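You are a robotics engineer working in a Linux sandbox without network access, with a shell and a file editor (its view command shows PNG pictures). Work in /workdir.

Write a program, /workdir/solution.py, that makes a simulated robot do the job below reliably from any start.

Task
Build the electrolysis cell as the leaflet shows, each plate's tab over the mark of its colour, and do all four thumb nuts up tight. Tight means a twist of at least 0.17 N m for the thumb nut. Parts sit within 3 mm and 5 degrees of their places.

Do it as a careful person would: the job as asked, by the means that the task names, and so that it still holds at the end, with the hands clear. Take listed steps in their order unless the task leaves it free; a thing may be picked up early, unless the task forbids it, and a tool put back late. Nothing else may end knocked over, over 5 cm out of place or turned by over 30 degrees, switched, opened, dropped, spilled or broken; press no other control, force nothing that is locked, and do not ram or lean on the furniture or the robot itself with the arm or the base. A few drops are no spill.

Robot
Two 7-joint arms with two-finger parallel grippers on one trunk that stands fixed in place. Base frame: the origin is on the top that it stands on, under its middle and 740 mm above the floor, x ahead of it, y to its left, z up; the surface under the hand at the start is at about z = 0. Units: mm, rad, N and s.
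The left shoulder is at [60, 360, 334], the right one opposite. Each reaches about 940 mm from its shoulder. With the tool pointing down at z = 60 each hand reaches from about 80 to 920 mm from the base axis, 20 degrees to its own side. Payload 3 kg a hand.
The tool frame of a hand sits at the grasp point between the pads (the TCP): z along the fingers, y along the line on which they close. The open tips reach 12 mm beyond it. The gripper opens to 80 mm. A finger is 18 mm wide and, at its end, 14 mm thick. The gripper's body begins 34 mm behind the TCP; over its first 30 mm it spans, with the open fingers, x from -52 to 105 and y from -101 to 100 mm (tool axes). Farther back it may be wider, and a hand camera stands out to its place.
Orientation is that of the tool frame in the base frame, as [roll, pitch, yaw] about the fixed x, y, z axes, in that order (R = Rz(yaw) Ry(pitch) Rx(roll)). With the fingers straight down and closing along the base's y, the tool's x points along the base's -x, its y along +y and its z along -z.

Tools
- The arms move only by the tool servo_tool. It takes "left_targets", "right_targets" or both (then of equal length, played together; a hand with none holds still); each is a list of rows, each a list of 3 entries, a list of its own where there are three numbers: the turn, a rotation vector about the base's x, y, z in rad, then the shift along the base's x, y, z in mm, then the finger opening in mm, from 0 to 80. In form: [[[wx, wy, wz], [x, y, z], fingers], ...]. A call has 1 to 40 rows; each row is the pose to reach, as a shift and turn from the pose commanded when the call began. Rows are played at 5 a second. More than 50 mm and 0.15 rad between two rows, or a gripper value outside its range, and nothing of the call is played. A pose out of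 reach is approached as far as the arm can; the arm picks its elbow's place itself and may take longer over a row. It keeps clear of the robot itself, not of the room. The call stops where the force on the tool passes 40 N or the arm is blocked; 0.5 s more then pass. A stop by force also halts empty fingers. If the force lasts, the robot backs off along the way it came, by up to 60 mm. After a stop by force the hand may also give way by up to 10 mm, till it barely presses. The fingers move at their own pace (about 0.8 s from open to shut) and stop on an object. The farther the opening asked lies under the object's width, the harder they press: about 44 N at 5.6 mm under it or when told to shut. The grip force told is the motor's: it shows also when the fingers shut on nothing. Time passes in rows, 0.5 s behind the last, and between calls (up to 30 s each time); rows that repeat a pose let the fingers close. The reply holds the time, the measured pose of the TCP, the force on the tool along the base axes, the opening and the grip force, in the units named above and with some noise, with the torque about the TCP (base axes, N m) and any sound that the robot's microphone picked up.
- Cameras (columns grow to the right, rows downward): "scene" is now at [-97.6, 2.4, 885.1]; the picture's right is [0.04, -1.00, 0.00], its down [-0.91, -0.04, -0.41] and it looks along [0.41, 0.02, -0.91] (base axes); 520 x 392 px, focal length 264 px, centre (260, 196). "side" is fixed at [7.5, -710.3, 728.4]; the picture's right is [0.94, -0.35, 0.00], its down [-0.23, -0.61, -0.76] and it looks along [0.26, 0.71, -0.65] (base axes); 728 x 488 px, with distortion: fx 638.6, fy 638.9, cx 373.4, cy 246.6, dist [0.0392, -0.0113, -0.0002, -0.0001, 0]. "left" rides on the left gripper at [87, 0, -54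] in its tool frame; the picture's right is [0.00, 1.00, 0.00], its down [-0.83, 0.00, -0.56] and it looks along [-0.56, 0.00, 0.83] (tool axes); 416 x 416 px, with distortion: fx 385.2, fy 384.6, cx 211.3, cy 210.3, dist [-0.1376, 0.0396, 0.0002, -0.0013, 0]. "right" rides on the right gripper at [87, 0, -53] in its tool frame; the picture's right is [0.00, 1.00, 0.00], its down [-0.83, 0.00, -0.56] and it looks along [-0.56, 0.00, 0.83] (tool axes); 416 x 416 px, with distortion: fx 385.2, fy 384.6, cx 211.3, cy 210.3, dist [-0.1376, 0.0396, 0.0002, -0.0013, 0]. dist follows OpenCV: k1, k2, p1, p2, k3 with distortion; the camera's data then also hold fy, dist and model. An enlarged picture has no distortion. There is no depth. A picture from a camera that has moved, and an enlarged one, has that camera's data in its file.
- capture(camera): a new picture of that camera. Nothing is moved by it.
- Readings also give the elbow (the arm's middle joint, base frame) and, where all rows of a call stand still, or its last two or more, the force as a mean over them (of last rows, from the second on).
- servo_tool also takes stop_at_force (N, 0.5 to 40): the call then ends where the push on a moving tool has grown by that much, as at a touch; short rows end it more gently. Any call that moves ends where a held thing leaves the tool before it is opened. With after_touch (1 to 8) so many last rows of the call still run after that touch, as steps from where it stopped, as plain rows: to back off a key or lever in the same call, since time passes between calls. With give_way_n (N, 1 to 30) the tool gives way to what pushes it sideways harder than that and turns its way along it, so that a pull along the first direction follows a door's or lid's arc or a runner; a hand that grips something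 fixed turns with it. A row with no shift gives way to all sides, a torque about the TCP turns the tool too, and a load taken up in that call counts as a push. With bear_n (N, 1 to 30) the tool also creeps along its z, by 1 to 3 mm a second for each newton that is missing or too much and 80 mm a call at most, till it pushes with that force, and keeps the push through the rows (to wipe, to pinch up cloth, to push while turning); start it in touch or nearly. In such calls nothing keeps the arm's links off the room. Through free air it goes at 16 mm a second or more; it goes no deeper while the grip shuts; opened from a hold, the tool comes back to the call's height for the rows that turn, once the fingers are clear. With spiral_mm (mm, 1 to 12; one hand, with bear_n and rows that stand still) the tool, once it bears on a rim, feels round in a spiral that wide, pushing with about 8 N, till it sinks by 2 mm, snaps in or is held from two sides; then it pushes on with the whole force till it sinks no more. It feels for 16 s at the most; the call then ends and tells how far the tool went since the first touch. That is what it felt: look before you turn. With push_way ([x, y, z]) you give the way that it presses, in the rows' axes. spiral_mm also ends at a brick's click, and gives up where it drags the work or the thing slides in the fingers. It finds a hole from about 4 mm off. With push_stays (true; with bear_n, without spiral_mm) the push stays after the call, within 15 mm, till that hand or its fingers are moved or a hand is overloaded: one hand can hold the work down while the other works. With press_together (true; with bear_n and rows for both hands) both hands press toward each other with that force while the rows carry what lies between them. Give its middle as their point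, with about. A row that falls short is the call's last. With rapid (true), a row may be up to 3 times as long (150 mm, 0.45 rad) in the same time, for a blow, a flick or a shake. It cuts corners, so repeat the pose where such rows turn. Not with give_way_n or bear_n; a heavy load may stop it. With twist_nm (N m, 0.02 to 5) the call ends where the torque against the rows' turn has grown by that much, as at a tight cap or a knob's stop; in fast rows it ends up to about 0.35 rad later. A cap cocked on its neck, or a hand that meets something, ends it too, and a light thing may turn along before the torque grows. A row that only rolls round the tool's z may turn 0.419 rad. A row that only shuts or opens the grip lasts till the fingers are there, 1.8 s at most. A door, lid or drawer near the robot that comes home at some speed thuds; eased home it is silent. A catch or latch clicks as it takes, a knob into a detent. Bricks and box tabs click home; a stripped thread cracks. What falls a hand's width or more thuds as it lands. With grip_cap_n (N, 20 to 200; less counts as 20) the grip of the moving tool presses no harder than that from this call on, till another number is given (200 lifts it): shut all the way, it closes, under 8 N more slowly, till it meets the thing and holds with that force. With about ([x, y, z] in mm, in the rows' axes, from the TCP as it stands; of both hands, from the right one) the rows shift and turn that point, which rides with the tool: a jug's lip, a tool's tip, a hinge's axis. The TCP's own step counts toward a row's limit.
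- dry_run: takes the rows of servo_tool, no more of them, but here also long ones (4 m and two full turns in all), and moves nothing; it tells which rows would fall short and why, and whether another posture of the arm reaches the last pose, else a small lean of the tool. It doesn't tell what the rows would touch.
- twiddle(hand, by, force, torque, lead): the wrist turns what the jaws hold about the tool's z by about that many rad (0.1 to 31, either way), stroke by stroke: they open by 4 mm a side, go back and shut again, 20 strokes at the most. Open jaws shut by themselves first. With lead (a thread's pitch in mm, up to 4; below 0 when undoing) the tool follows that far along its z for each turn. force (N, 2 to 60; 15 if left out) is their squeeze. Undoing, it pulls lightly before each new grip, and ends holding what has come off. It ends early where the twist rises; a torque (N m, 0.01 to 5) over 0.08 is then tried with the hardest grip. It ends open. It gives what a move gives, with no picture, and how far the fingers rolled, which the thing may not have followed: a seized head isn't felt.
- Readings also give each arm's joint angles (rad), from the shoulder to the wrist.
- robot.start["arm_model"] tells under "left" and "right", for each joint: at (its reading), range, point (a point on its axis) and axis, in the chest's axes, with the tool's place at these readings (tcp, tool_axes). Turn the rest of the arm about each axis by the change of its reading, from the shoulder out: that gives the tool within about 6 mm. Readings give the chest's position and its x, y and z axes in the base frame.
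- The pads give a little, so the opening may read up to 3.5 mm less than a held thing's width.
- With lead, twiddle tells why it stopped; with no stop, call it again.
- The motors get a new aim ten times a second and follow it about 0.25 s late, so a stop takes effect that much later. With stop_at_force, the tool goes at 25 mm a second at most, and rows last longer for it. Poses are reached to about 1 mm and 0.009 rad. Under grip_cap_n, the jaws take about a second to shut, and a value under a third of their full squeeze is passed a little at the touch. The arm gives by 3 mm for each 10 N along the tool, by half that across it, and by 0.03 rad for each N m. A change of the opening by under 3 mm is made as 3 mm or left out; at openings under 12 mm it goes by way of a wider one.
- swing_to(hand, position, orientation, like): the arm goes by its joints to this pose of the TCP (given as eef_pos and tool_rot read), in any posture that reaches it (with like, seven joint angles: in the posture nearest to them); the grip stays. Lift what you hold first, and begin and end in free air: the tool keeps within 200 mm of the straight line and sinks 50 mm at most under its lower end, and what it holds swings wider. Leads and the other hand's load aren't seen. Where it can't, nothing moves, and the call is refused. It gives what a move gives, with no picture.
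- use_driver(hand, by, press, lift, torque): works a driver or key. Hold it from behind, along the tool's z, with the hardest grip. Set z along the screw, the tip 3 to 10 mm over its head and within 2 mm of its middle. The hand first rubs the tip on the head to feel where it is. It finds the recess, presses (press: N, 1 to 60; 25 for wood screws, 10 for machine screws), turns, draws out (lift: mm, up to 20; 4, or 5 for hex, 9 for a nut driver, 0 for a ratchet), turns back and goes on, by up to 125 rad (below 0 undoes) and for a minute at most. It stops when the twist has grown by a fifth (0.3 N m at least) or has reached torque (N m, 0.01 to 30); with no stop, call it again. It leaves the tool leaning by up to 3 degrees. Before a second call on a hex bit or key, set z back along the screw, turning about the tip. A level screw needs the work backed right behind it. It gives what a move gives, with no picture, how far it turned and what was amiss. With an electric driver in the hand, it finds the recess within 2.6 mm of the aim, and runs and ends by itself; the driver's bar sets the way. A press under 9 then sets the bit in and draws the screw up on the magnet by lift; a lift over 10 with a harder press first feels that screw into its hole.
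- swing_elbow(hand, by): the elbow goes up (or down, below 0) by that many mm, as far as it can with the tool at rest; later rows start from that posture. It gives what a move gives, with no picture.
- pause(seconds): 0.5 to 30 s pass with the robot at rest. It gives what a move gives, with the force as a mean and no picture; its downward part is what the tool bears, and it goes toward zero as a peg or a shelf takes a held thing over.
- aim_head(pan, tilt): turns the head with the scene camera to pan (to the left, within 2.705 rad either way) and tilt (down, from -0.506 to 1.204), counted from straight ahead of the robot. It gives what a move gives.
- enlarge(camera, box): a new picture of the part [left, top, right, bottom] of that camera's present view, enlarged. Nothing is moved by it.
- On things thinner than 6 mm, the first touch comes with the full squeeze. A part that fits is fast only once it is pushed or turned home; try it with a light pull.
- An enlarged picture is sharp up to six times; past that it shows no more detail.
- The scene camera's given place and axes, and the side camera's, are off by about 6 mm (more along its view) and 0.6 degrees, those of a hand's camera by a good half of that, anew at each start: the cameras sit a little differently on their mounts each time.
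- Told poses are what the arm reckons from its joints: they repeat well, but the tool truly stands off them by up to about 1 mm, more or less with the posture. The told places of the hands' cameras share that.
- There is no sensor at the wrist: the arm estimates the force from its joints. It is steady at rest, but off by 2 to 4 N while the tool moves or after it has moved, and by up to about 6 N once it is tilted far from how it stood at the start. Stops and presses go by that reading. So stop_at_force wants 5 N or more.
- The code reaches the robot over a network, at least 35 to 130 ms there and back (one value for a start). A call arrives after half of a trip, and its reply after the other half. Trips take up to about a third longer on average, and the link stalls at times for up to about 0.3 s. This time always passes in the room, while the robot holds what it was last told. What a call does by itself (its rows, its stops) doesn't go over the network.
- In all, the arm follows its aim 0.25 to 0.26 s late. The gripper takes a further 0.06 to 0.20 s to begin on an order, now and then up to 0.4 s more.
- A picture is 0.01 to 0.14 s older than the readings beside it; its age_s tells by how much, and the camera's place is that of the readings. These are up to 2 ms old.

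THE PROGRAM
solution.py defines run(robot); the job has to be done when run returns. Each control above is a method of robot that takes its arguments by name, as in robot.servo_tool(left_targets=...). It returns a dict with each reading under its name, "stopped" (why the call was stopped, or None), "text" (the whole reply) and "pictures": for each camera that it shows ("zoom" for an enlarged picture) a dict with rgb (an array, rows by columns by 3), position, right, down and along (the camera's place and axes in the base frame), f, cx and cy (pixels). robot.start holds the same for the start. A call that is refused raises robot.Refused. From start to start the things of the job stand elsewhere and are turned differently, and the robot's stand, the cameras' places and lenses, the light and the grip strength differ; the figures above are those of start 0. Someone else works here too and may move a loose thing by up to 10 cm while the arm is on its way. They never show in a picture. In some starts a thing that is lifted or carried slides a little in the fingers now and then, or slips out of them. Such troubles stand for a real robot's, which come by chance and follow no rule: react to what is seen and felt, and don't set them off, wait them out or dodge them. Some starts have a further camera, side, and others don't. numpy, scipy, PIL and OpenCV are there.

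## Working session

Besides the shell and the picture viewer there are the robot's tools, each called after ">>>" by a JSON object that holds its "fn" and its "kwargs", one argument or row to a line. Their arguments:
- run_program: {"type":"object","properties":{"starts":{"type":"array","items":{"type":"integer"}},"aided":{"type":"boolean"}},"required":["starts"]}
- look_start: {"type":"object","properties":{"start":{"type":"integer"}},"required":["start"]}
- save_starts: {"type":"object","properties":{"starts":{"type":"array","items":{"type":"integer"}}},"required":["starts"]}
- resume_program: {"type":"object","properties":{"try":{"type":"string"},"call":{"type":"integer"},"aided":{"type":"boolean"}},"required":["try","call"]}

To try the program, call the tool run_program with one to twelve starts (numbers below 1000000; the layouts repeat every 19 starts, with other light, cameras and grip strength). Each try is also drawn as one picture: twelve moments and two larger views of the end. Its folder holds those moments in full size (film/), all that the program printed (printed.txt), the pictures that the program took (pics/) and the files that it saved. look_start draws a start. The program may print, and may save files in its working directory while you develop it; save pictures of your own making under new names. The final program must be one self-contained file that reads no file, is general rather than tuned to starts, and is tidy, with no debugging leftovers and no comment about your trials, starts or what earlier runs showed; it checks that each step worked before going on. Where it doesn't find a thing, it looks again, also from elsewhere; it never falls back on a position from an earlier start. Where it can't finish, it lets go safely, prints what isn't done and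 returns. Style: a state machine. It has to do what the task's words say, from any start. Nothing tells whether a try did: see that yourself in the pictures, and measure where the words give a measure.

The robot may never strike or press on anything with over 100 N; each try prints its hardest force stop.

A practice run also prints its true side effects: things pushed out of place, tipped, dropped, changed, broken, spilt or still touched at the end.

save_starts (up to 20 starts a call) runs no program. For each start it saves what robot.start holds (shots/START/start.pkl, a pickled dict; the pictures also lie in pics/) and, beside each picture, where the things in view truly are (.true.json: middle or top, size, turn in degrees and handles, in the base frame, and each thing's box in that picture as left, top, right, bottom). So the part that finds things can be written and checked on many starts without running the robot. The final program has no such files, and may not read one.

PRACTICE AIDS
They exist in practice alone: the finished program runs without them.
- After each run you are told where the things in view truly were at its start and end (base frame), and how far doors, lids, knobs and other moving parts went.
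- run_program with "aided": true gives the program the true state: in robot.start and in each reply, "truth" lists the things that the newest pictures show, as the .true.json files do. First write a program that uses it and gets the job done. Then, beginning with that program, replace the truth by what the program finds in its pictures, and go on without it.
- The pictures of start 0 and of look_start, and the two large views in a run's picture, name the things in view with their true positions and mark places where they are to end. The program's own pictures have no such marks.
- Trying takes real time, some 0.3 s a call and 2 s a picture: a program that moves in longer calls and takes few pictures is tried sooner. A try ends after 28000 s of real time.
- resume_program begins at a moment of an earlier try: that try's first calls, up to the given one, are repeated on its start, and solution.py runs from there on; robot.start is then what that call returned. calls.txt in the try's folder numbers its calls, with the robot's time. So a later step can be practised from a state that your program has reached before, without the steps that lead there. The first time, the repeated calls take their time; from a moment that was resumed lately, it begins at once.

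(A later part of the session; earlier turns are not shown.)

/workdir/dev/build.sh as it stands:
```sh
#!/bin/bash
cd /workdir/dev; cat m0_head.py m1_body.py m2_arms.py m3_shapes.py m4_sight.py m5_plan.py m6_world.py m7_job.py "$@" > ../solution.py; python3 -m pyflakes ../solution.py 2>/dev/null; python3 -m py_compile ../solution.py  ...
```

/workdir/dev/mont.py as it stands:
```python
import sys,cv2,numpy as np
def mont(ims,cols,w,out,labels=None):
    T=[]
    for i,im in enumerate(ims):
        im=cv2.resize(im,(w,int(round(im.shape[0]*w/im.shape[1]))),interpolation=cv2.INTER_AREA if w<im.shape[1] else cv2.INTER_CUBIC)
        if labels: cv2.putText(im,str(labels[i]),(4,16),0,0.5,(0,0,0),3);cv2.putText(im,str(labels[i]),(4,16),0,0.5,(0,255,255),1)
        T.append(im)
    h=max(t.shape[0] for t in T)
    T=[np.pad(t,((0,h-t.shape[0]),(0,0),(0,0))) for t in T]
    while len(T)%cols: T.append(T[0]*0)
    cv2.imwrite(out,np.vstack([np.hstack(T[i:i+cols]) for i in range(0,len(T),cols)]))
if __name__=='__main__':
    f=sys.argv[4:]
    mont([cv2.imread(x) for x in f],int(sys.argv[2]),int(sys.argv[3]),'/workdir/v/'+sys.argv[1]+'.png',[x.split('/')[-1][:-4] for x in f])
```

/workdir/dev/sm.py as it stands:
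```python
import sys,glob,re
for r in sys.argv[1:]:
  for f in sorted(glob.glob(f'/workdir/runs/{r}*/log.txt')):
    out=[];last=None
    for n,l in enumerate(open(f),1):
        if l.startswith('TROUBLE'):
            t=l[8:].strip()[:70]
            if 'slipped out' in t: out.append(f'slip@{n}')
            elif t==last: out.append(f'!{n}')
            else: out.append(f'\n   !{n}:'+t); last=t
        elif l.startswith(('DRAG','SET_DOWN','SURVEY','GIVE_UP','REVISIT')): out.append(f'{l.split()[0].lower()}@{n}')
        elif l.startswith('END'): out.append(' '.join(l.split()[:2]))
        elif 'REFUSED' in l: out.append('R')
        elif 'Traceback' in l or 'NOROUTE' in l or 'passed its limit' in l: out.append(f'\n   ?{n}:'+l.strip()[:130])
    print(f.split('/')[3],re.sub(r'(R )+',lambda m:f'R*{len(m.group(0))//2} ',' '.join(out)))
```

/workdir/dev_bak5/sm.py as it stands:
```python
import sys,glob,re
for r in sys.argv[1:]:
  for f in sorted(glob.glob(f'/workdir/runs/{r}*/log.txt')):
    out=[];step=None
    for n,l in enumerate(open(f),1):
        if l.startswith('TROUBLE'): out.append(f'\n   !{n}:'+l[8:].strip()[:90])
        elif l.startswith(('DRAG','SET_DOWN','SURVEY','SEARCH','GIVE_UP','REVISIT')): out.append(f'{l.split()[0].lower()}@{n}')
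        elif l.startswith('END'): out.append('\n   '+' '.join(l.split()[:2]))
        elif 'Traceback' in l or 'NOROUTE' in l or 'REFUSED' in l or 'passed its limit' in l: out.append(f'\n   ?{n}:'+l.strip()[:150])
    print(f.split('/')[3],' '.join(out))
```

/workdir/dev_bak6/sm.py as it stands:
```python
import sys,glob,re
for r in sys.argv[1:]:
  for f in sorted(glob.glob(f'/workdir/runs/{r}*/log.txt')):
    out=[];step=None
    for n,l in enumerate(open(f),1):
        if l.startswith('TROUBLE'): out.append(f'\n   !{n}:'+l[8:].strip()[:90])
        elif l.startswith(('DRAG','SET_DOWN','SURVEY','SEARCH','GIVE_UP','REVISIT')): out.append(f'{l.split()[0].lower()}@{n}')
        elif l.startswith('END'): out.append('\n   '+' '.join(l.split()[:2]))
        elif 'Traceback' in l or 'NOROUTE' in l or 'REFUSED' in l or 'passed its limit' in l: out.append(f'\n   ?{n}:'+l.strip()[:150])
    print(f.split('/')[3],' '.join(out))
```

```bash
cd /workdir/dev; cat m6_world.py m2_arms.py
```

```text
# ---------------------------------------------------------------- what is where

HEAD_TILT = 1.13
TABLE_AREA = ((370, 0), (350, 600))     # middle and reach
ROBOT_FEET = (((0, 0), 55), ((60, 360), 100), ((60, -360), 100))    # middles and radii
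CALIBRATION_VIEWS = [flat(25, 0, 185, -1.2), flat(25, 0, 185, 1.2), flat(85, 15, 185, 0), flat(15, -15, 125, 0)]


class Eyes:
    """Takes views with the head's camera and with those of the hands."""

    def __init__(self, arms):
        self.arms = arms
        self.cameras = {name: Camera() for name in ("scene", *HANDS)}
        self.seats = {hand: inverse(arms.tool(hand)) @ told_pose(arms.reading["pictures"][hand]) for hand in HANDS}

    def look(self, hand):
        self.arms.call("pause", seconds=0.5)
        picture = self.arms.call("capture", camera=hand)["pictures"][hand]
        tool, gap = self.arms.tool(hand), self.arms.width(hand) / 2
        pad = gap + 1.5 if self.arms.squeezing(hand) else gap - 2
        fingers = [box((-12, 12), (side * pad, side * (gap + 32)), (-34, 14)).at(tool) for side in (-1, 1)]
        return View(self.cameras[hand], [picture], fingers, told=tool @ self.seats[hand])

    def overview(self, pan):
        """The table and the leaflet from the head, pieced together from enlarged pictures."""
        self.arms.park()
        self.arms.call("aim_head", pan=pan, tilt=HEAD_TILT)
        whole = self.arms.call("capture", camera="scene")["pictures"]["scene"]
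        tiles = []
        for xs, ys in itertools.product(((-20, 330), (330, 760)), ((-600, -200), (-200, 200), (200, 600))):
            top = LEAFLET_HEIGHT if xs[0] > 0 and sum(ys) == 0 else 0
            seen = carry(inverse(told_pose(whole)), box(xs, ys, (0, top)).corners())
            pixels = seen[:, :2] / seen[:, 2:] * whole["f"] + (whole["cx"], whole["cy"])
            frame = np.r_[np.maximum(pixels.min(0) - 2, 0), np.minimum(pixels.max(0) + 2, whole["rgb"].shape[1::-1])]
            tiles.append(self.arms.call("enlarge", camera="scene", box=[int(n) for n in frame])["pictures"]["zoom"])
        return View(self.cameras["scene"], tiles, focal=950)


@dataclass(eq=False)
class Thing:
    shape: Shape
    pose: np.ndarray = None     # None while it is not known
    seen_close: bool = False
    missed_grips: int = 0
    leads: list = field(default_factory=list)   # where to search for it while it is missing
    portrait: View = None       # of a fixture, the first view in which a hand's camera found it

    @property
    def place(self):
        return self.pose[:3, 3]


class CellLost(Trouble):
    """A hand's camera does not show the cell where it was."""


def off_the_table(shape):
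    """The shape as it looks before other things: the clear block shows its tint only against the table."""
    return shape.without_colours() if shape is BLOCK else shape


def sliding_along(eye, T, rise):
    """T raised by that much along the line of sight from the eye."""
    sight = eye - T[:3, 3]
    return moved(T, sight * rise / sight[2])


def standing(eye, T):
    """The pose T, seen from the eye, of a thing that stands on the table."""
    return flat(*sliding_along(eye, T, -T[2, 3])[:3, 3], yaw_of(T))


def bulk_of(things):
    return [solid for thing in things if thing.pose is not None for solid in thing.shape.bulk(thing.pose)]


def outside(points, circles):
    """Which points lie, seen from above, in none of the circles."""
    free = np.ones(np.shape(points)[:-1], bool)
    for middle, radius in circles:
        free &= np.linalg.norm(points[..., :2] - middle[:2], axis=-1) > radius
    return free


def off_the_feet(points):
    """The level shift that takes the points out from under the robot's feet, which overhang."""
    shift = np.zeros(3)
    for middle, radius in ROBOT_FEET:
        nearest = min(points[:, :2] - middle, key=np.linalg.norm)
        shift[:2] += nearest * max(0, (radius + 8) / np.linalg.norm(nearest) - 1)
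    return shift


def table_places(height, step):
    places = grid((*TABLE_AREA[0], height), TABLE_AREA[1], step)
    return places[outside(places, ROBOT_FEET)]


class World:
    """Where the things are, as far as the views have shown it."""

    def __init__(self, room):
        self.room = room
        self.leaflet, self.trays = Thing(LEAFLET), [Thing(SHEET_TRAY), Thing(BAR_TRAY)]
        self.loose = [Thing(step.shape) for step in assembly()]
        self.built = []     # with their poses in the cell's frame
        self.mirages = []   # things from the head's views that a closer look did not bear out

    def known(self, without=None):
        return [thing for thing in self.loose if thing.pose is not None and thing is not without]

    def unknown(self, shape):
        return [thing for thing in self.loose if thing.pose is None and thing.shape is shape]

    def forget(self, part):
        if not part.seen_close:
            self.mirages.append(replace(part))
        part.pose, part.seen_close, part.leads = None, False, [np.r_[part.place[:2], 10]]

    def built_things(self):
        return [Thing(thing.shape, self.room.cell @ thing.pose) for thing in self.built]

    def on_cell(self, T):
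        return math.dist(T[:2, 3], self.room.cell[:2, 3]) < 60 and T[2, 3] > STACK_FOOT

    def cell_boxes(self):
        """The cell as far as it is built, and the leaflet."""
        return (bulk_of([Thing(CELL, self.room.cell)] + self.built_things())
                + [solid.grown(3) for solid in bulk_of([self.leaflet])])

    def boxes(self, without=None):
        return self.cell_boxes() + bulk_of(self.trays + self.known(without))

    def cell_clutter(self):
        return Clutter(self.cell_boxes(), self.room.cell[:3, 3])

    # -- from the head

    def find_cell(self, view):
        """Finds the leaflet and the cell's base."""
        if self.leaflet.pose is None:
            T, score = search(LEAFLET, view, grid((520, 0, 0), (130, 250), 6), 2, 0.2)[0]
            if score < 0.4:
                raise Trouble("the leaflet is not to be seen")
            self.leaflet.pose = self.room.leaflet = standing(view.eye, T)
        shape = CELL.with_parts(self.built, (BAR, NUT))
        T, score = search(shape, view.without(bulk_of([self.leaflet])), table_places(0, 7), 3)[0]
        if score < 0.3:
            raise Trouble("the cell's base is not to be seen")
        self.room.cell = standing(view.eye, T)

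    def survey(self, view):
        """Finds the trays and parts whose places are not known."""
        view = view.without([solid.grown(3) for solid in bulk_of([self.leaflet] + self.built_things())])
        for tray in self.trays:
            if tray.pose is None:
                T, score = search(tray.shape, view, table_places(0, 7), 2, 0.2)[0]
                tray.pose = standing(view.eye, T) if score > 0.3 else None
        for shape in (GASKET, ANODE, MEMBRANE, CATHODE, BAR, NUT, BLOCK):
            missing = self.unknown(shape)
            if missing:
                taken = self.rivals(shape) + [thing for thing in self.mirages if thing.shape is shape]
                if shape is BLOCK:
                    taken += [Thing(CELL, self.room.cell)] + [t for t in self.known() if t.shape not in (BAR, NUT)]
                found = self.candidates(shape, view, table_places(12, 5 if shape in (BAR, NUT) else 7), len(missing), taken)
                for part, (T, score) in zip(missing, found):
                    if score > 0.3:
                        part.pose, part.leads = self.rested(part, T, view.eye, 25), []

    def rivals(self, shape, without=None):
        """The other things of this shape that lie in plain sight."""
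        built = self.built_things() if shape in (BAR, NUT) else []
        return [thing for thing in self.known(without) + built if thing.shape is shape]

    def masked(self, view, rivals):
        """The view, blind to the rivals and to the leaflet with its drawings."""
        return view.without([solid.grown(1) for solid in bulk_of(rivals + [self.leaflet])])

    @staticmethod
    def candidates(shape, view, places, count, taken):
        """The likeliest poses among the places for things of this shape, apart from the taken ones."""
        circles = [(thing.place, 18 if shape is NUT else 25) for thing in taken] + list(ROBOT_FEET)
        places = places[outside(places, circles) & view.shows(places)]
        found = search(shape, view, places, count + (8 if shape is BLOCK else 2)) if len(places) else []
        return [(T, score) for T, score in found if outside(T[:3, 3], circles)]

    def rested(self, part, T, eye, doubt):
        """The pose T, moved along the line of sight to where the part lies on something."""
        shape, T = part.shape, tidied(part.shape, T)
        if T[2, 2] > 0.9985:
            T = flat(*T[:3, 3], yaw_of(T) if shape.turns else 0)
        floors = [thing.shape.boxes[0].at(thing.pose) for thing in self.trays + [Thing(CELL, self.room.cell)]
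                  if thing.pose is not None]
        gaps = [Clutter(boxes, T[:3, 3]).leeway(shape.bulk(T)) for boxes in (floors, self.boxes(part))]
        gap = gaps[0] if gaps[0] < 0 else min(gaps, key=abs)
        return sliding_along(eye, T, -gap) if gap < doubt and (abs(gap) < doubt or gaps[0] < 0) else T

    # -- from a hand

    def convincing(self, shape, T):
        """The least score with which a hand's view shows such a thing there: a tray's ridges mimic the clear block."""
        if shape is BLOCK and any(off_slab(T[:3, 3] * (1, 1, 0), b.pose, b.half) < 5 for b in bulk_of(self.trays)):
            return 0.5
        return 0.33 if shape in (BLOCK, NUT) else 0.42

    def hunt(self, part, view, point):
        """Looks around the point, also on the cell, for a part whose place is not known."""
        shape, rivals = part.shape, self.rivals(part.shape)
        levels = [grid((*point[:2], 10), 150, 5)]
        if math.dist(point[:2], self.room.cell[:2, 3]) < 150:
            levels += [grid(self.room.cell[:3, 3] + (0, 0, height), 70, 4) for height in (35, 55, 75)]
        masked = self.masked(view, rivals)
        found = [entry for places in levels for entry in self.candidates(shape, masked, places, 1, rivals)]
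        T, score = max(found, key=lambda entry: entry[1], default=(None, 0))
        if T is not None and score >= self.convincing(shape, T):
            part.pose, part.seen_close, part.leads = self.rested(part, T, view.eye, 6), True, []

    def sight(self, part, view, reach, spread, heights=None):
        """Looks for the part within reach of where it is thought to be; tells whether it is there."""
        rivals = [thing for thing in self.rivals(part.shape, part) if math.dist(thing.place, part.place) > 20]
        T, score = locate(part.shape, [self.masked(view, rivals) if reach > 30 else view], part.pose, reach, spread, heights)
        if score < self.convincing(part.shape, T) or any(math.dist(thing.place, T[:3, 3]) < 10 for thing in rivals):
            return False
        part.pose, part.seen_close = self.rested(part, T, view.eye, 3.5), True
        return True

    def sight_around(self, part, view):
        """Looks for the part at its place and then around it, and takes in its neighbours as well."""
        if not (self.sight(part, view, 24, 0.35) or self.sight(part, view, 120, math.pi, (5, 20))):
            return False
        for thing in self.known(part):
            if math.dist(thing.place, part.place) < 130 and view.shows(thing.place[None])[0] and not thing.seen_close:
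                self.sight(thing, view, 15, 0.2)
        for fixture in self.trays + [self.leaflet]:
            if fixture.pose is not None and min(off_slab(part.place, b.pose, b.half) for b in bulk_of([fixture])) < 70:
                self.refit_fixture(fixture, view)
        part.pose = self.rested(part, part.pose, view.eye, 3.5)
        return True

    def refit_fixture(self, fixture, view):
        view = view.without(bulk_of(self.known()))
        views, steps = ([view, fixture.portrait], (0,)) if fixture.portrait else ([view], range(-9, 10, 3))
        starts = [fixture.pose @ pose((x, y, 0)) for x in steps for y in steps]
        T, score = best_fit(fixture.shape, starts, views, (4, 4, 0.1, 0.001, 0.001, 0.01), 3)
        if score > 0.4:
            fixture.pose, fixture.portrait = T, views[-1]
            self.room.leaflet = self.leaflet.pose

    def sight_cell(self, view, blocks=()):
        """Measures the cell's pose; blocks hide parts of it. The bars have play, so they only guide the fit."""
        whole = CELL.with_parts(self.built, (BAR, NUT))
        outline, before = whole.without_colours(), self.room.cell
        starts = [before @ pose((x, y, 0)) for x in (-4, 0, 4) for y in (-4, 0, 4)]
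        T, score = best_fit(outline, starts, [view], LEVEL, 3, blocks)
        if score < (0.33 if apart(T, before)[0] < 1.5 else 0.45):
            rough, _ = locate(whole, [view.without(blocks[:1])], before, 110, 0.8)
            T, score = fit(outline, standing(view.eye, rough), [view], LEVEL, 3, blocks)
            if score < 0.5:
                raise CellLost("the cell is not where it was")
        exact = CELL.with_parts(self.built, (NUT,)).without_colours()
        T, _ = fit(exact, T, [view], (0.7, 0.7, 0.1, 0.001, 0.001, 0.015), 1.0, blocks)
        self.room.cell = flat(*T[:2, 3], 0, yaw_of(T))

    def sight_on_guides(self, shape, seat, view):
        """The pose of a part that is on the pins or rods over this seat, or None if none shows there."""
        starts = [self.room.cell @ seat @ pose((0, 0, z)) for z in (0, 3, 6, 10, 15, 22)]
        slack = (0.3, 0.3, 5, 0.02, 0.02, 0.02) if shape is NUT else (0.7, 0.7, 5, 0.1, 0.1, 0.02)
        T, score = best_fit(off_the_table(shape), starts, [view], slack, 2.5)
        return T if score > 0.48 else None


class Arms:
    """The robot's controls, in terms of poses."""

    def __init__(self, robot, room):
        self.robot, self.room, self.reading = robot, room, robot.start
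        self.opening = {hand: 80.0 for hand in HANDS}
        self.aim = {hand: self.tool(hand) for hand in HANDS}

    def call(self, control, **arguments):
        try:
            reply = getattr(self.robot, control)(**arguments)
        except self.robot.Refused as refusal:
            raise Refusal(f"{control} was refused: {refusal}") from refusal
        if "left_eef_pos" in reply:
            self.reading = reply
        return reply

    def tool(self, hand):
        T = pose(self.reading[f"{hand}_eef_pos"])
        T[:3, :3] = Rotation.from_euler("xyz", self.reading[f"{hand}_tool_rot"]).as_matrix()
        return T

    def joints(self, hand):
        return np.array(self.reading[f"{hand}_joint angles"], float)

    def width(self, hand):
        return self.reading[f"{hand}_gripper_width"]

    def squeezing(self, hand):
        """Whether the fingers are shut on something."""
        return self.width(hand) > self.opening[hand] + 4

    def drive(self, hand, control, goal, arguments):
        """Calls a control that moves the hand, and keeps track of the pose that the arm is told to hold."""
        reply = self.call(control, **arguments)
        tool, stopped = self.tool(hand), reply["stopped"]
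        arrived = goal is not None and stopped is None and apart(tool, goal)[0] < 2.5
        self.aim[hand] = between(goal, tool, 0.3) if arrived else tool
        if "left the tool" in (stopped or ""):
            raise Trouble("the part slipped out of the fingers")
        return stopped

    def play(self, hand, rows, goal=None, **options):
        """Plays rows that lead to the goal; tells why they were stopped, or None."""
        return self.drive(hand, "servo_tool", goal, {f"{hand}_targets": rows, **options})

    def rows(self, hand, goal, step=45.0):
        """The rows of a straight move from the present pose."""
        tool = self.aim[hand]
        shift, turn = goal[:3, 3] - tool[:3, 3], turn_of(goal @ inverse(tool))
        count = min(38, max(1, math.ceil(np.linalg.norm(shift) / step), math.ceil(np.linalg.norm(turn) / 0.14)))
        return [[(turn * n / count).tolist(), (shift * n / count).tolist(), self.opening[hand]]
                for n in range(1, count + 1)]

    def still(self, hand, count):
        return [[[0, 0, 0], [0, 0, 0], self.opening[hand]]] * count

    def slide(self, hand, goal, step=45.0, **options):
        """Moves straight toward the goal; tells what stopped the move, or None."""
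        return self.play(hand, self.rows(hand, goal, step), goal, **options)

    def move(self, hand, goal, step=45.0, **options):
        """Moves straight to the goal through what should be free air."""
        stopped = self.slide(hand, goal, step, **options)
        if stopped:
            raise Trouble(f"the {hand} hand did not get where it should: {stopped}")
        if apart(self.tool(hand), goal)[0] > 6:
            raise HeldBack(f"the {hand} hand fell short")

    def settle(self, hand, goal, tolerance):
        """Corrects the tool's pose until it is that near the goal, as far as the arm allows."""
        for _ in range(4):
            distance, angle = apart(self.tool(hand), goal)
            if distance < tolerance and angle < tolerance / 50:
                break
            self.move(hand, goal)

    def roll(self, hand, angle, sink=0.0, step=0.4, **options):
        """Turns the upright tool clockwise, as seen from above, and lowers it meanwhile."""
        count = math.ceil(abs(angle) / step)
        rows = [[[0, 0, -angle * n / count], [0, 0, -sink * n / count], self.opening[hand]] for n in range(1, count + 1)]
        stopped = self.play(hand, rows, moved(self.aim[hand] @ flat(0, 0, 0, angle), (0, 0, -sink)), **options)
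        if stopped:
            raise Trouble(f"the {hand} wrist was stopped in its turn: {stopped}")

    def fingers(self, hand, opening, **options):
        self.opening[hand] = float(np.clip(opening, 0, 80))
        self.play(hand, self.still(hand, 1), self.aim[hand], **options)

    def swing(self, hand, q):
        """Swings the arm to a posture; tells whether the robot found a way there."""
        T = tool_poses(hand, q)[0]
        try:
            stopped = self.drive(hand, "swing_to", None, dict(
                hand=hand, position=T[:3, 3].tolist(), orientation=euler_of(T), like=q.tolist()))
        except Refusal:
            return False
        if stopped:
            raise Trouble(f"the {hand} arm was stopped on its way: {stopped}")
        return True

    def swing_straight(self, hand, q):
        """The same in pieces, short enough that the robot keeps to the straight way of the joints and accepts it."""
        for _ in range(12):
            way = q - self.joints(hand)
            shares = np.array([1, 0.7, 0.5, 0.35, 0.2, 0.1]) / (1 + abs(way[:6]).max() // LONGEST_SWING)
            taken = next((share for share in shares if self.swing(hand, q - (1 - share) * way)), None)
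            if taken in (1, None):
                return taken == 1
        return False

    def travel(self, hand, q):
        """Brings the arm to a posture through free air."""
        goal, barred = tool_poses(hand, q)[0], []
        distance, angle = apart(self.tool(hand), goal)
        path = follow(hand, self.joints(hand), goal) if distance < 200 and angle < 0.8 else None
        if path is not None and abs(path[-1] - q).max() < 0.25:
            if self.room.way_clear(hand, np.r_[[self.joints(hand)], path], self.joints(OTHER[hand])):
                return self.move(hand, goal)
        while len(barred) < 5:
            for stop in self.room.route(hand, self.joints(hand), q, self.joints(OTHER[hand]), barred):
                if not self.swing_straight(hand, stop):
                    barred.append((self.joints(hand), stop))
                    break
            else:
                return
        raise Trouble(f"the {hand} arm finds no way")

    def rise(self, hand, height=130.0):
        """Lifts the tool out of whatever it is among, toward that height."""
        missing = height - self.tool(hand)[2, 3]
        if missing > 40:
            self.slide(hand, moved(self.tool(hand), (0, 0, 35)), step=12)
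            missing -= 35
        q = self.room.above(hand, self.joints(hand), missing) if missing > 10 else None
        if q is not None:
            self.slide(hand, tool_poses(hand, q)[0], step=30)

    def park(self, hands=HANDS):
        for hand in hands:
            if apart(self.tool(hand), tool_poses(hand, PARKED)[0])[0] > 15:
                self.rise(hand)
                self.travel(hand, PARKED)

    def engage(self, hand, q):
        """Brings one arm to a posture, with the other one out of its way."""
        self.park([OTHER[hand]])
        self.travel(hand, q)

    def retreat(self, reach, distance):
        """Draws the tool back the way it came, and on upward."""
        hand, high = reach.hand, tool_poses(reach.hand, reach.high)[0]
        self.move(hand, moved(self.aim[hand], -distance * reach.way), step=12)
        if apart(self.tool(hand), high)[1] < 0.3:
            self.slide(hand, high, step=30)
        else:
            self.rise(hand, high[2, 3])
```

```bash
cd /workdir/dev; ./build.sh dbg.py; cat dbg.py; cat lib.py; cat sv.py; cat ends.py
```

```text
2504 ../solution.py


import pickle, time, traceback
_F = open('log.txt', 'w'); _VIEWS = []; _J = {}; _N = [0]
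np.set_printoptions(precision=1, suppress=True, linewidth=200)
def _log(*a): print(*a, file=_F, flush=True)
_NAMES = {'cell gasket':GASKET,'anode plate':ANODE,'cathode plate':CATHODE,'membrane frame':MEMBRANE,'top cell block':BLOCK,'clamp bar':BAR,'thumb nut':NUT,'cell base':CELL,'leaflet':LEAFLET}
def _tpose(t):
    T=flat(*t['centre'],math.radians(t['yaw'])); n=t['name']
    if 'anode' in n: T=T@flat(12,0,0,math.pi)
    if 'cathode' in n: T=T@flat(-12,0,0,0)
    if 'bar' in n: T=T@flat(0,0,0,math.pi/2)
    if 'base' in n: T[2,3]=0
    if n=='leaflet': T=T@flat(0,-96.5,-133,math.pi/2)
    return T
def _ps(T): return 'None' if T is None else '(%.1f %.1f %.1f y%.0f t%.0f)' % (*T[:3,3], math.degrees(yaw_of(T)), math.degrees(math.acos(np.clip(T[2,2],-1,1))))
def _vs(shape, T):
    ts = [t for t in _J.get('truth', []) if getattr(_NAMES.get(t['name']),'name',0)==shape.name]
    if not ts or T is None: return ''
    t = min(ts, key=lambda t: math.dist(_tpose(t)[:3,3], T[:3,3]))
    return ' err%s tt%s' % (T[:3,3]-_tpose(t)[:3,3], t['tilt'])
_call = Arms.call
def _logged(self, control, **a):
    _N[0] += 1
    try: r = _call(self, control, **a)
    except Trouble as e: _log('  #%d' % _N[0], control, 'REFUSED', str(e)[:200]); raise
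    if r.get('truth'): _J['truth'] = r['truth']
    h = a.get('hand') or ('left' if 'left_targets' in a else 'right' if 'right_targets' in a else None)
    if h:
        ex = [l[:100] for l in r['text'].split('\n') if l and not l.startswith(('left','right','chest','head','clock','truth','stop'))]
        o = {k:v for k,v in a.items() if k not in ('hand','left_targets','right_targets','position','orientation','like')}
        T = self.tool(h)
        _log('  #%d' % _N[0], r['clock'], control[:5], h[0], o or '', T[:3,3], 'y%.0f t%.0f' % (math.degrees(yaw_of(T)), math.degrees(tilt_of(T))), 'w', r[h+'_gripper_width'], 'g', r[h+'_gripper_force'], 'F', r[h+'_wrist_force'], 'Mz', r[h+'_moment'][2], (r['stopped'] or '')[:70], ex or '')
    return r
Arms.call = _logged
_look = Eyes.look
def _looked(self, hand):
    v = _look(self, hand); j = _J['job']
    _VIEWS.append(dict(n=_N[0], hand=hand, rgb=np.uint8(np.clip(v.rgb,0,255)), told=v.told, mount=v.camera.mount, focal=v.focal, centre=v.centre, known=np.packbits(v.known), grain=v.grain, tool=self.arms.tool(hand), width=self.arms.width(hand), truth=_J.get('truth'), state=_J['state'], cell=j.room.cell, held=j.held, part=j.part and (j.part.shape.name, j.part.pose), built=[(t.shape.name,t.pose.copy()) for t in j.world.built], loose=[(t.shape.name,t.pose) for t in j.world.loose], fixtures=[(t.shape.name,t.pose) for t in j.world.trays+[j.world.leaflet]]))
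    _log('  look', len(_VIEWS)-1, hand[0])
    return v
Eyes.look = _looked
def _wrapfit(name):
    f = globals()[name]
    def g(shape, *a, **k):
        _J['depth'] = _J.get('depth', 0) + 1
        try: out = f(shape, *a, **k)
        finally: _J['depth'] -= 1
        if not _J['depth']:
            for T, s in (out if name == 'search' else [out]): _log('   ', name, shape.name, _ps(T), '%.2f' % s, _vs(shape, T))
        return out
    globals()[name] = g
for _n in ('search', 'locate', 'best_fit', 'fit'): _wrapfit(_n)
def _wrapstate(name):
    f = getattr(Job, name)
    def g(self):
        _J['state'] = name; t0 = time.process_time()
        _log(name.upper(), self.todo[0].shape.name if self.todo else '', 12-len(self.todo))
        try: out = f(self)
        except Trouble as e: _log('TROUBLE', name, e); raise
        except Exception: _log(traceback.format_exc()); raise
        r = self.reach
        if name in ('choose','approach','carry','align') and r: _log('   plan', r.hand, _ps(r.tool), 'c%.1f w%.1f o%.0f' % (r.cost, r.width, r.opening), 'floor'*int(r.on_floor), '' if r.shift is None else r.shift, 'part', self.part and _ps(self.part.pose), 'held', _ps(self.held), 'cpu%.0f' % (time.process_time()-t0))
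        return out
    setattr(Job, name, g)
for _s in State:
    if hasattr(Job, _s.name.lower()): _wrapstate(_s.name.lower())
_stroke = Job.stroke
def _stroked(self, nut, angle, squeeze, steps=1):
    t = _stroke(self, nut, angle, squeeze, steps); _log('   STROKE nut', [n is nut for n in self.nuts].index(True), 'a%.1f twist %.2f h%.2f' % (t[0], t[1], self.height_of(nut))); return t
Job.stroke = _stroked
_print = print
def print(*a, **k):
    if k or a[0].startswith(('Not done', 'The cell')): _print(*a, **k)
    else: _J.setdefault('tr', []).append(a[0][:45])
_route = Room.route
def _routed(self, hand, start, goal, other, barred=()):
    try: return _route(self, hand, start, goal, other, barred)
    except Trouble: _log('   NOROUTE', hand, np.round(start,2).tolist(), np.round(goal,2).tolist(), np.round(other,2).tolist()); raise
Room.route = _routed
def run(robot):
    job = _J['job'] = Job(robot); _J['truth'] = robot.start.get('truth', [])
    try: job.run()
    except Exception: _log(traceback.format_exc()); raise
    finally: _log('END', job.arms.reading['clock'], _J.get('tr')); pickle.dump(_VIEWS, open('views.pkl', 'wb'))
import sys,glob,pickle; sys.path.insert(0,'/workdir/dev')
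from load import *
from mont import mont
for _f in ('m0_head','m1_body','m2_arms','m3_shapes','m4_sight','m5_plan','m6_world','m7_job'):
    exec(compile(open(f'/workdir/dev/{_f}.py').read(),_f,'exec'))
np.set_printoptions(precision=2,suppress=True,linewidth=200)
NAMES={'cell gasket':GASKET,'anode plate':ANODE,'cathode plate':CATHODE,'membrane frame':MEMBRANE,'top cell block':BLOCK,'clamp bar':BAR,'thumb nut':NUT,'cell base':CELL}
SH={s.name:s for s in (GASKET,ANODE,CATHODE,MEMBRANE,BLOCK,BAR,NUT,CELL,SHEET_TRAY,BAR_TRAY,LEAFLET)}
def tpose(t):
    T=flat(*t['centre'],math.radians(t['yaw'])); n=t['name']
    if 'anode' in n: T=T@flat(12,0,0,math.pi)
    if 'cathode' in n: T=T@flat(-12,0,0,0)
    if 'bar' in n: T=T@flat(0,0,0,math.pi/2)
    if 'base' in n: T[2,3]=0
    if n=='leaflet': T=T@flat(0,-96.5,-133,math.pi/2)
    return T
def fingers_at(tool,w): return [box((-12,12),(s*(w/2-2),s*(w/2+32)),(-34,14)).at(tool) for s in(-1,1)]
def draw(v,items,k=2,blocks=()):
    im=cv2.resize(np.uint8(np.clip(v.rgb[:,:,::-1],0,255)),None,fx=k,fy=k,interpolation=cv2.INTER_CUBIC)
    for sh,T in items:
        if T is None: continue
        p,n,o,w,q=match(sh,T,v,2.0,blocks)
        for u,g in zip(v.project(carry(T,p)),q/(1+o**4)):
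            cv2.circle(im,tuple(int(x) for x in np.round(((u+.5)*k-.5)*8)),9,(0,255,0) if g>.4 else (255,0,255),-1,cv2.LINE_AA,3)
    return im
_C={}
def views(run):
    if run not in _C: _C.clear(); _C[run]=pickle.load(open(glob.glob(f'/workdir/runs/*{run}/views.pkl')[0],'rb'))
    return _C[run]
def view(run,i):
    d=views(run)[i]; v=View.__new__(View); v.camera=Camera(); v.camera.mount=d['mount']
    v.rgb=np.float32(d['rgb']); v.told,v.focal,v.centre,v.grain,v.layers=d['told'],d['focal'],d['centre'],d['grain'],{}
    v.known=np.unpackbits(d['known'])[:v.rgb.shape[0]*v.rgb.shape[1]].reshape(v.rgb.shape[:2])>0
    v.blocks=fingers_at(d['tool'],d['width']); v.d=d
    return v
def world_at(run,i):
    d=views(run)[i]; room=Room(); room.cell=d['cell']; W=World(room)
    for t,(n,T) in zip(W.trays+[W.leaflet],d['fixtures']): t.pose=T
    room.leaflet=W.leaflet.pose
    W.loose=[Thing(SH[n],T) for n,T in d['loose']]; W.built=[Thing(SH[n],T) for n,T in d['built']]
    part=None
    if d['part'] and d['part'][1] is not None: part=min([t for t in W.known() if t.shape.name==d['part'][0]],key=lambda t:apart(t.pose,d['part'][1])[0])
    return d,room,W,part,assembly()[min(11,len(W.built))]
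# sv.py run:look[:what] ...   what: p part, c cell, f fixtures, h held, l loose
from lib import *
ims=[];lab=[]
cols=int(sys.argv[1]); W=int(sys.argv[2])
for a in sys.argv[3:]:
    r,i,*w=a.split(':'); w=''.join(w); v=view(r,int(i)); d=v.d; it=[]
    if 'p' in w and d['part']: it.append((SH[d['part'][0]],d['part'][1]))
    if 'h' in w and d['held'] is not None: it.append((SH[d['part'][0]],d['tool']@d['held']))
    if 'c' in w: it.append((CELL,d['cell']))
    if 'f' in w: it+=[(SH[n],T) for n,T in d['fixtures']]
    if 'l' in w: it+=[(SH[n],T) for n,T in d['loose']]
    ims.append(draw(v,it)); lab.append(a+' '+d['state'])
mont(ims,cols,W,'/workdir/v/a.png',lab)
import sys,glob,cv2
from mont import mont
ims=[];lab=[]
for r in sys.argv[1:]:
  for d in sorted(glob.glob(f'/workdir/runs/{r}*')):
    f=sorted(glob.glob(d+'/film/*.png'))
    a,b=cv2.imread(f[1]),cv2.imread(f[-1]); h,w=a.shape[:2]; c=lambda im: im[int(h*.17):int(h*.72),int(w*.25):int(w*.75)]
    ims.append(cv2.hconcat([c(a),c(b)])); lab.append(d.split('/')[-1])
mont(ims,3,520,'/workdir/v/a.png',lab)
```

```bash
cd /workdir/dev; python3 ends.py 035; sed -n 1215,1275p ../runs/035_start85/log.txt | cut -c1-220
```

```text
    fit thumb nut (128.3 163.8 169.3 y-55 t11) 0.39  err[-0.7  2.8 -1.7] tt0
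    fit thumb nut (127.9 164.2 168.8 y-55 t11) 0.38  err[-1.1  3.2 -2.2] tt0
    fit thumb nut (129.3 161.9 169.9 y-55 t0) 0.64  err[ 0.3  0.9 -1.1] tt0
    best_fit cell base (159.1 125.0 -0.2 y-174 t0) 0.67  err[ 0.1  1.  -0.2] tt0
    fit cell base (159.1 125.0 -0.3 y-174 t0) 0.76  err[ 0.1  1.  -0.3] tt0
  #632 1157.2 servo r  [129.2 161.5 126.6] y-54 t1 w 22.8 g 25.9 F [0.0, 0.3, 1.5] Mz 0.14  
  #633 1158.7 servo r {'stop_at_force': 8.0} [129.  161.9 101.9] y-54 t1 w 22.8 g 25.2 F [0.8, 0.6, 1.2] Mz 0.07  
  look 111 r
    fit thumb nut (129.1 162.3 94.2 y-54 t1) 0.66  err[ 0.1  0.3 -0.8] tt1
    fit thumb nut (129.2 162.1 94.4 y-54 t1) 0.66  err[ 0.2  0.1 -0.6] tt1
    fit thumb nut (129.0 162.3 94.2 y-54 t1) 0.67  err[ 0.   0.3 -0.8] tt1
    fit thumb nut (129.0 162.4 94.1 y-54 t1) 0.68  err[-0.   0.4 -0.9] tt1
    fit thumb nut (128.5 163.1 93.6 y-54 t3) 0.57  err[-0.5  1.1 -1.4] tt1
    fit thumb nut (128.4 163.3 93.4 y-54 t3) 0.57  err[-0.6  1.3 -1.6] tt1
    fit thumb nut (128.2 163.5 93.3 y-54 t3) 0.56  err[-0.8  1.5 -1.7] tt1
    fit thumb nut (129.4 161.7 94.6 y-54 t1) 0.66  err[ 0.4 -0.3 -0.4] tt1
    fit thumb nut (129.3 161.9 94.5 y-54 t1) 0.67  err[ 0.3 -0.1 -0.5] tt1
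    fit thumb nut (129.2 162.0 94.4 y-54 t1) 0.67  err[ 0.2  0.  -0.6] tt1
    fit thumb nut (128.7 162.7 94.7 y-54 t12) 0.37  err[-0.3  0.7 -0.3] tt1
    fit thumb nut (128.1 164.1 93.7 y-54 t12) 0.42  err[-0.9  2.1 -1.3] tt1
    fit thumb nut (127.8 164.4 93.4 y-54 t12) 0.43  err[-1.2  2.4 -1.6] tt1
    fit thumb nut (129.1 162.2 94.3 y-54 t1) 0.66  err[ 0.1  0.2 -0.7] tt1
    best_fit cell base (159.1 124.2 -0.3 y-174 t0) 0.48  err[ 0.1  0.2 -0.3] tt0
    fit cell base (158.7 124.3 -0.4 y-175 t0) 0.64  err[-0.3  0.3 -0.4] tt0
   plan right (129.0 161.2 87.2 y-55 t180) c0.1 w24.0 o0   part (327.7 1.3 7.5 y0 t0) held (-0.3 -0.3 7.7 y-0 t180) cpu2
THREAD thumb nut 10
  #636 1161.6 servo r  [129.  161.9  97.2] y-54 t0 w 22.8 g 25.9 F [0.6, -0.7, 0.6] Mz 0.08  
  #637 1162.4 servo r  [129.  161.9  97.4] y-54 t0 w 22.8 g 26.1 F [0.7, -0.6, 0.6] Mz 0.1  
  #638 1163.1 servo r  [128.9 160.6  97.2] y-54 t0 w 22.8 g 25.5 F [1.2, 0.2, 1.3] Mz 0.01  
  #639 1163.9 servo r  [128.9 160.7  97.1] y-54 t0 w 22.8 g 25.7 F [1.1, 0.2, 1.3] Mz 0.02  
  #640 1165.5 servo r {'stop_at_force': 5.0} [129.1 161.6  92.3] y-54 t0 w 22.8 g 25.6 F [-0.4, -0.7, 2.4] Mz 0.06 stopped in row 5 (right hand): the force on the tool changed by as muc 
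  #641 1169.2 servo r {'bear_n': 5.0, 'about': [0.07380179388920283, 0.43396135647253686, -7.7271099837089]} [129.8 161.5  92. ] y179 t0 w 21.4 g 25.1 F [2.1, -0.8, 5.6] Mz 0.0  
  #642 1171.7 servo r {'stop_at_force': 11.0} [129.6 161.3  92. ] y179 t0 w 21.4 g 25.4 F [1.1, 1.0, 1.7] Mz -0.04 stopped in row 9 (right hand): the force on the tool changed by as muc 
  #643 1172.6 servo r  [129.8 162.5  92.1] y179 t0 w 32.4 g 0.1 F [0.5, 0.7, 1.6] Mz 0.04  
  #644 1173.8 servo r  [129.3 161.5 117.2] y179 t0 w 32.4 g 0.0 F [1.1, -0.5, -0.2] Mz -0.07  
  #645 1174.9 servo r  [129.4 161.7 152.3] y179 t0 w 32.4 g 0.0 F [0.4, 0.2, 1.5] Mz 0.03  
  #646 1175.7 servo r  [129.1 161.6 177.1] y179 t0 w 32.4 g 0.1 F [0.6, 0.5, 1.2] Mz -0.06  
CHOOSE thumb nut 11
TROUBLE choose there is no way to take the thumb nut as it seems to lie
RECOVER thumb nut 11
CHOOSE thumb nut 11
SEARCH thumb nut 11
  #647 1206.8 servo r  [135.8  70.  170.3] y180 t0 w 32.4 g 0.1 F [-0.1, 1.3, -0.3] Mz 0.04  
  look 112 r
    search thumb nut (170.0 64.7 2.9 y179 t89) 0.32  err[ 12.   -5.3 -20.1] tt90
    search thumb nut (252.7 88.5 -2.2 y3 t89) 0.15  err[ 94.7  18.5 -25.2] tt90
    search thumb nut (234.2 215.4 12.9 y105 t48) 0.01  err[ 54.2  48.4 -72.1] tt0
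    search thumb nut (156.9 70.1 24.3 y90 t90) 0.47  err[-1.1  0.1  1.3] tt90
    search thumb nut (121.4 105.9 22.7 y-150 t89) 0.10  err[-36.6  35.9  -0.3] tt90
    search thumb nut (95.4 87.4 25.4 y12 t90) 0.09  err[-62.6  17.4   2.4] tt90
    search thumb nut (150.9 70.6 33.9 y91 t92) 0.37  err[-7.1  0.6 10.9] tt90
    search thumb nut (118.2 104.1 33.6 y-150 t90) 0.10  err[-39.8  34.1  10.6] tt90
    search thumb nut (104.0 105.0 46.8 y-151 t89) 0.06  err[-33.   24.  -38.2] tt0
    search thumb nut (137.4 72.9 63.7 y75 t50) 0.24  err[  0.4  -8.1 -21.3] tt0
    search thumb nut (182.4 90.6 58.2 y93 t49) 0.16  err[24.4 20.6 35.2] tt90
    search thumb nut (97.3 102.3 64.5 y31 t89) 0.09  err[-39.7  21.3 -20.5] tt0
CHOOSE thumb nut 11
TROUBLE choose there is no way to take the thumb nut as it seems to lie
RECOVER thumb nut 11
CHOOSE thumb nut 11
SEARCH thumb nut 11
```

View /workdir/v/a.png

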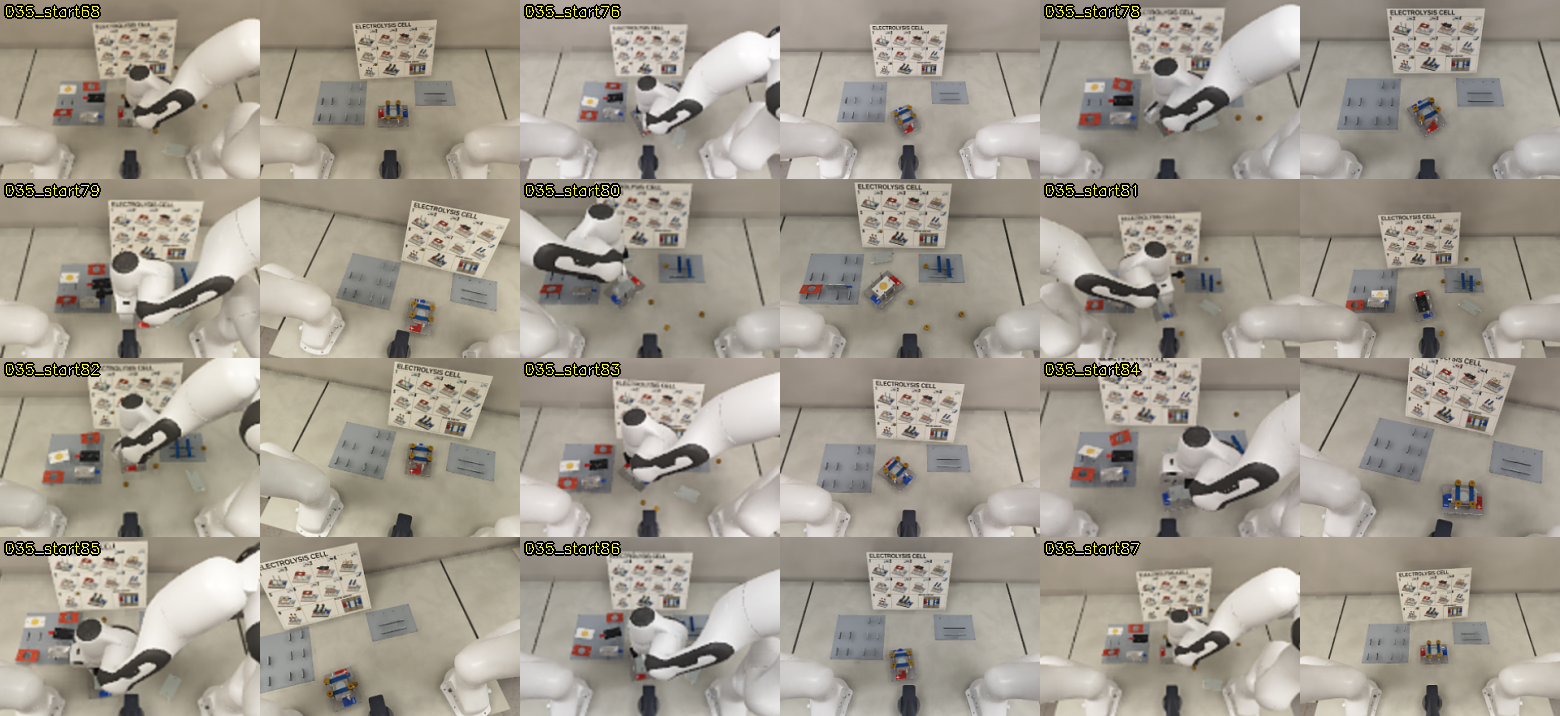

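```bash
cd /workdir/dev; python3 sm.py 035 2>/dev/null | grep -A14 -E "start(85|84|68)" | cut -c1-200 | head -70; python3 sv.py 3 520 035_start85:112 035_start85:113:p 035_start85:114:pc 035_start85:115:p 035_start85:116 035_start85:117
```

```text
035_start68 slip@103 
   !171:choose there is no way to take the anode plate as it seems to lie slip@317 slip@353 slip@385 slip@418 slip@454 slip@487 slip@523 slip@555 set_down@655 set_down@748 slip@1110 set_down@1261 END 
035_start76 slip@317 END 1551.4
035_start78 slip@154 slip@297 slip@331 slip@355 set_down@386 set_down@478 slip@825 set_down@1053 END 1718.2
035_start79 slip@179 slip@268 R*8 
   !319:carry the right arm finds no way R*8 !340 
   !353:align the cell is not where it was R*8 
   !380:carry the right arm finds no way drag@530 slip@806 set_down@1053 set_down@1106 set_down@1156 slip@1187 END 1947.9
035_start80 drag@263 
   !297:grip the fingers do not hold the cathode plate slip@329 slip@364 
   !380:choose there is no way to take the cathode plate as it seems to lie 
   ?407:#250 379.7 servo r {'grip_cap_n': 20} [297.7 353.2  16.5] y92 t1 w 56.8 g 0.1 F [2.0, -0.6, 2.0] Mz 0.1 stopped in row 1 (right ha 
   !411:grip the fingers do not hold the cathode plate survey@426 
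   !432:choose there is no way to take the cathode plate as it seems to lie survey@443 
   !455:approach the cathode plate is not where it was 
--
035_start84 slip@223 
   !233:approach the membrane frame is not where it was survey@246 slip@346 
   !417:check the cathode plate does not lie on its seat 
   !420:choose there is no way to take the cathode plate as it seems to lie !454 !472 !503 !521 !552 !571 !589 !618 !636 set_down@1217 END 1660.1
035_start85 
   ?217:#128 180.2 servo l {'stop_at_force': 5.0} [436.9 454.7  18.3] y91 t20 w 66.0 g 0.0 F [0.3, -0.1, 1.5] Mz -0.01 stopped in row 10 ( slip@439 set_down@632 slip@679 slip@911 slip@962 slip@1013 sl
   !1253:choose there is no way to take the thumb nut as it seems to lie !1272 !1291 !1313 !1332 !1351 !1370 !1392 !1411 !1430 !1449 !1468 !1487 !1506 give_up@1508 
   !2503:tighten the cell is not where it was !2519 END 2610.9
035_start86 drag@357 END 1355.5
035_start87 
   !137:choose there is no way to take the anode plate as it seems to lie set_down@334 set_down@427 set_down@903 END 1630.2
```

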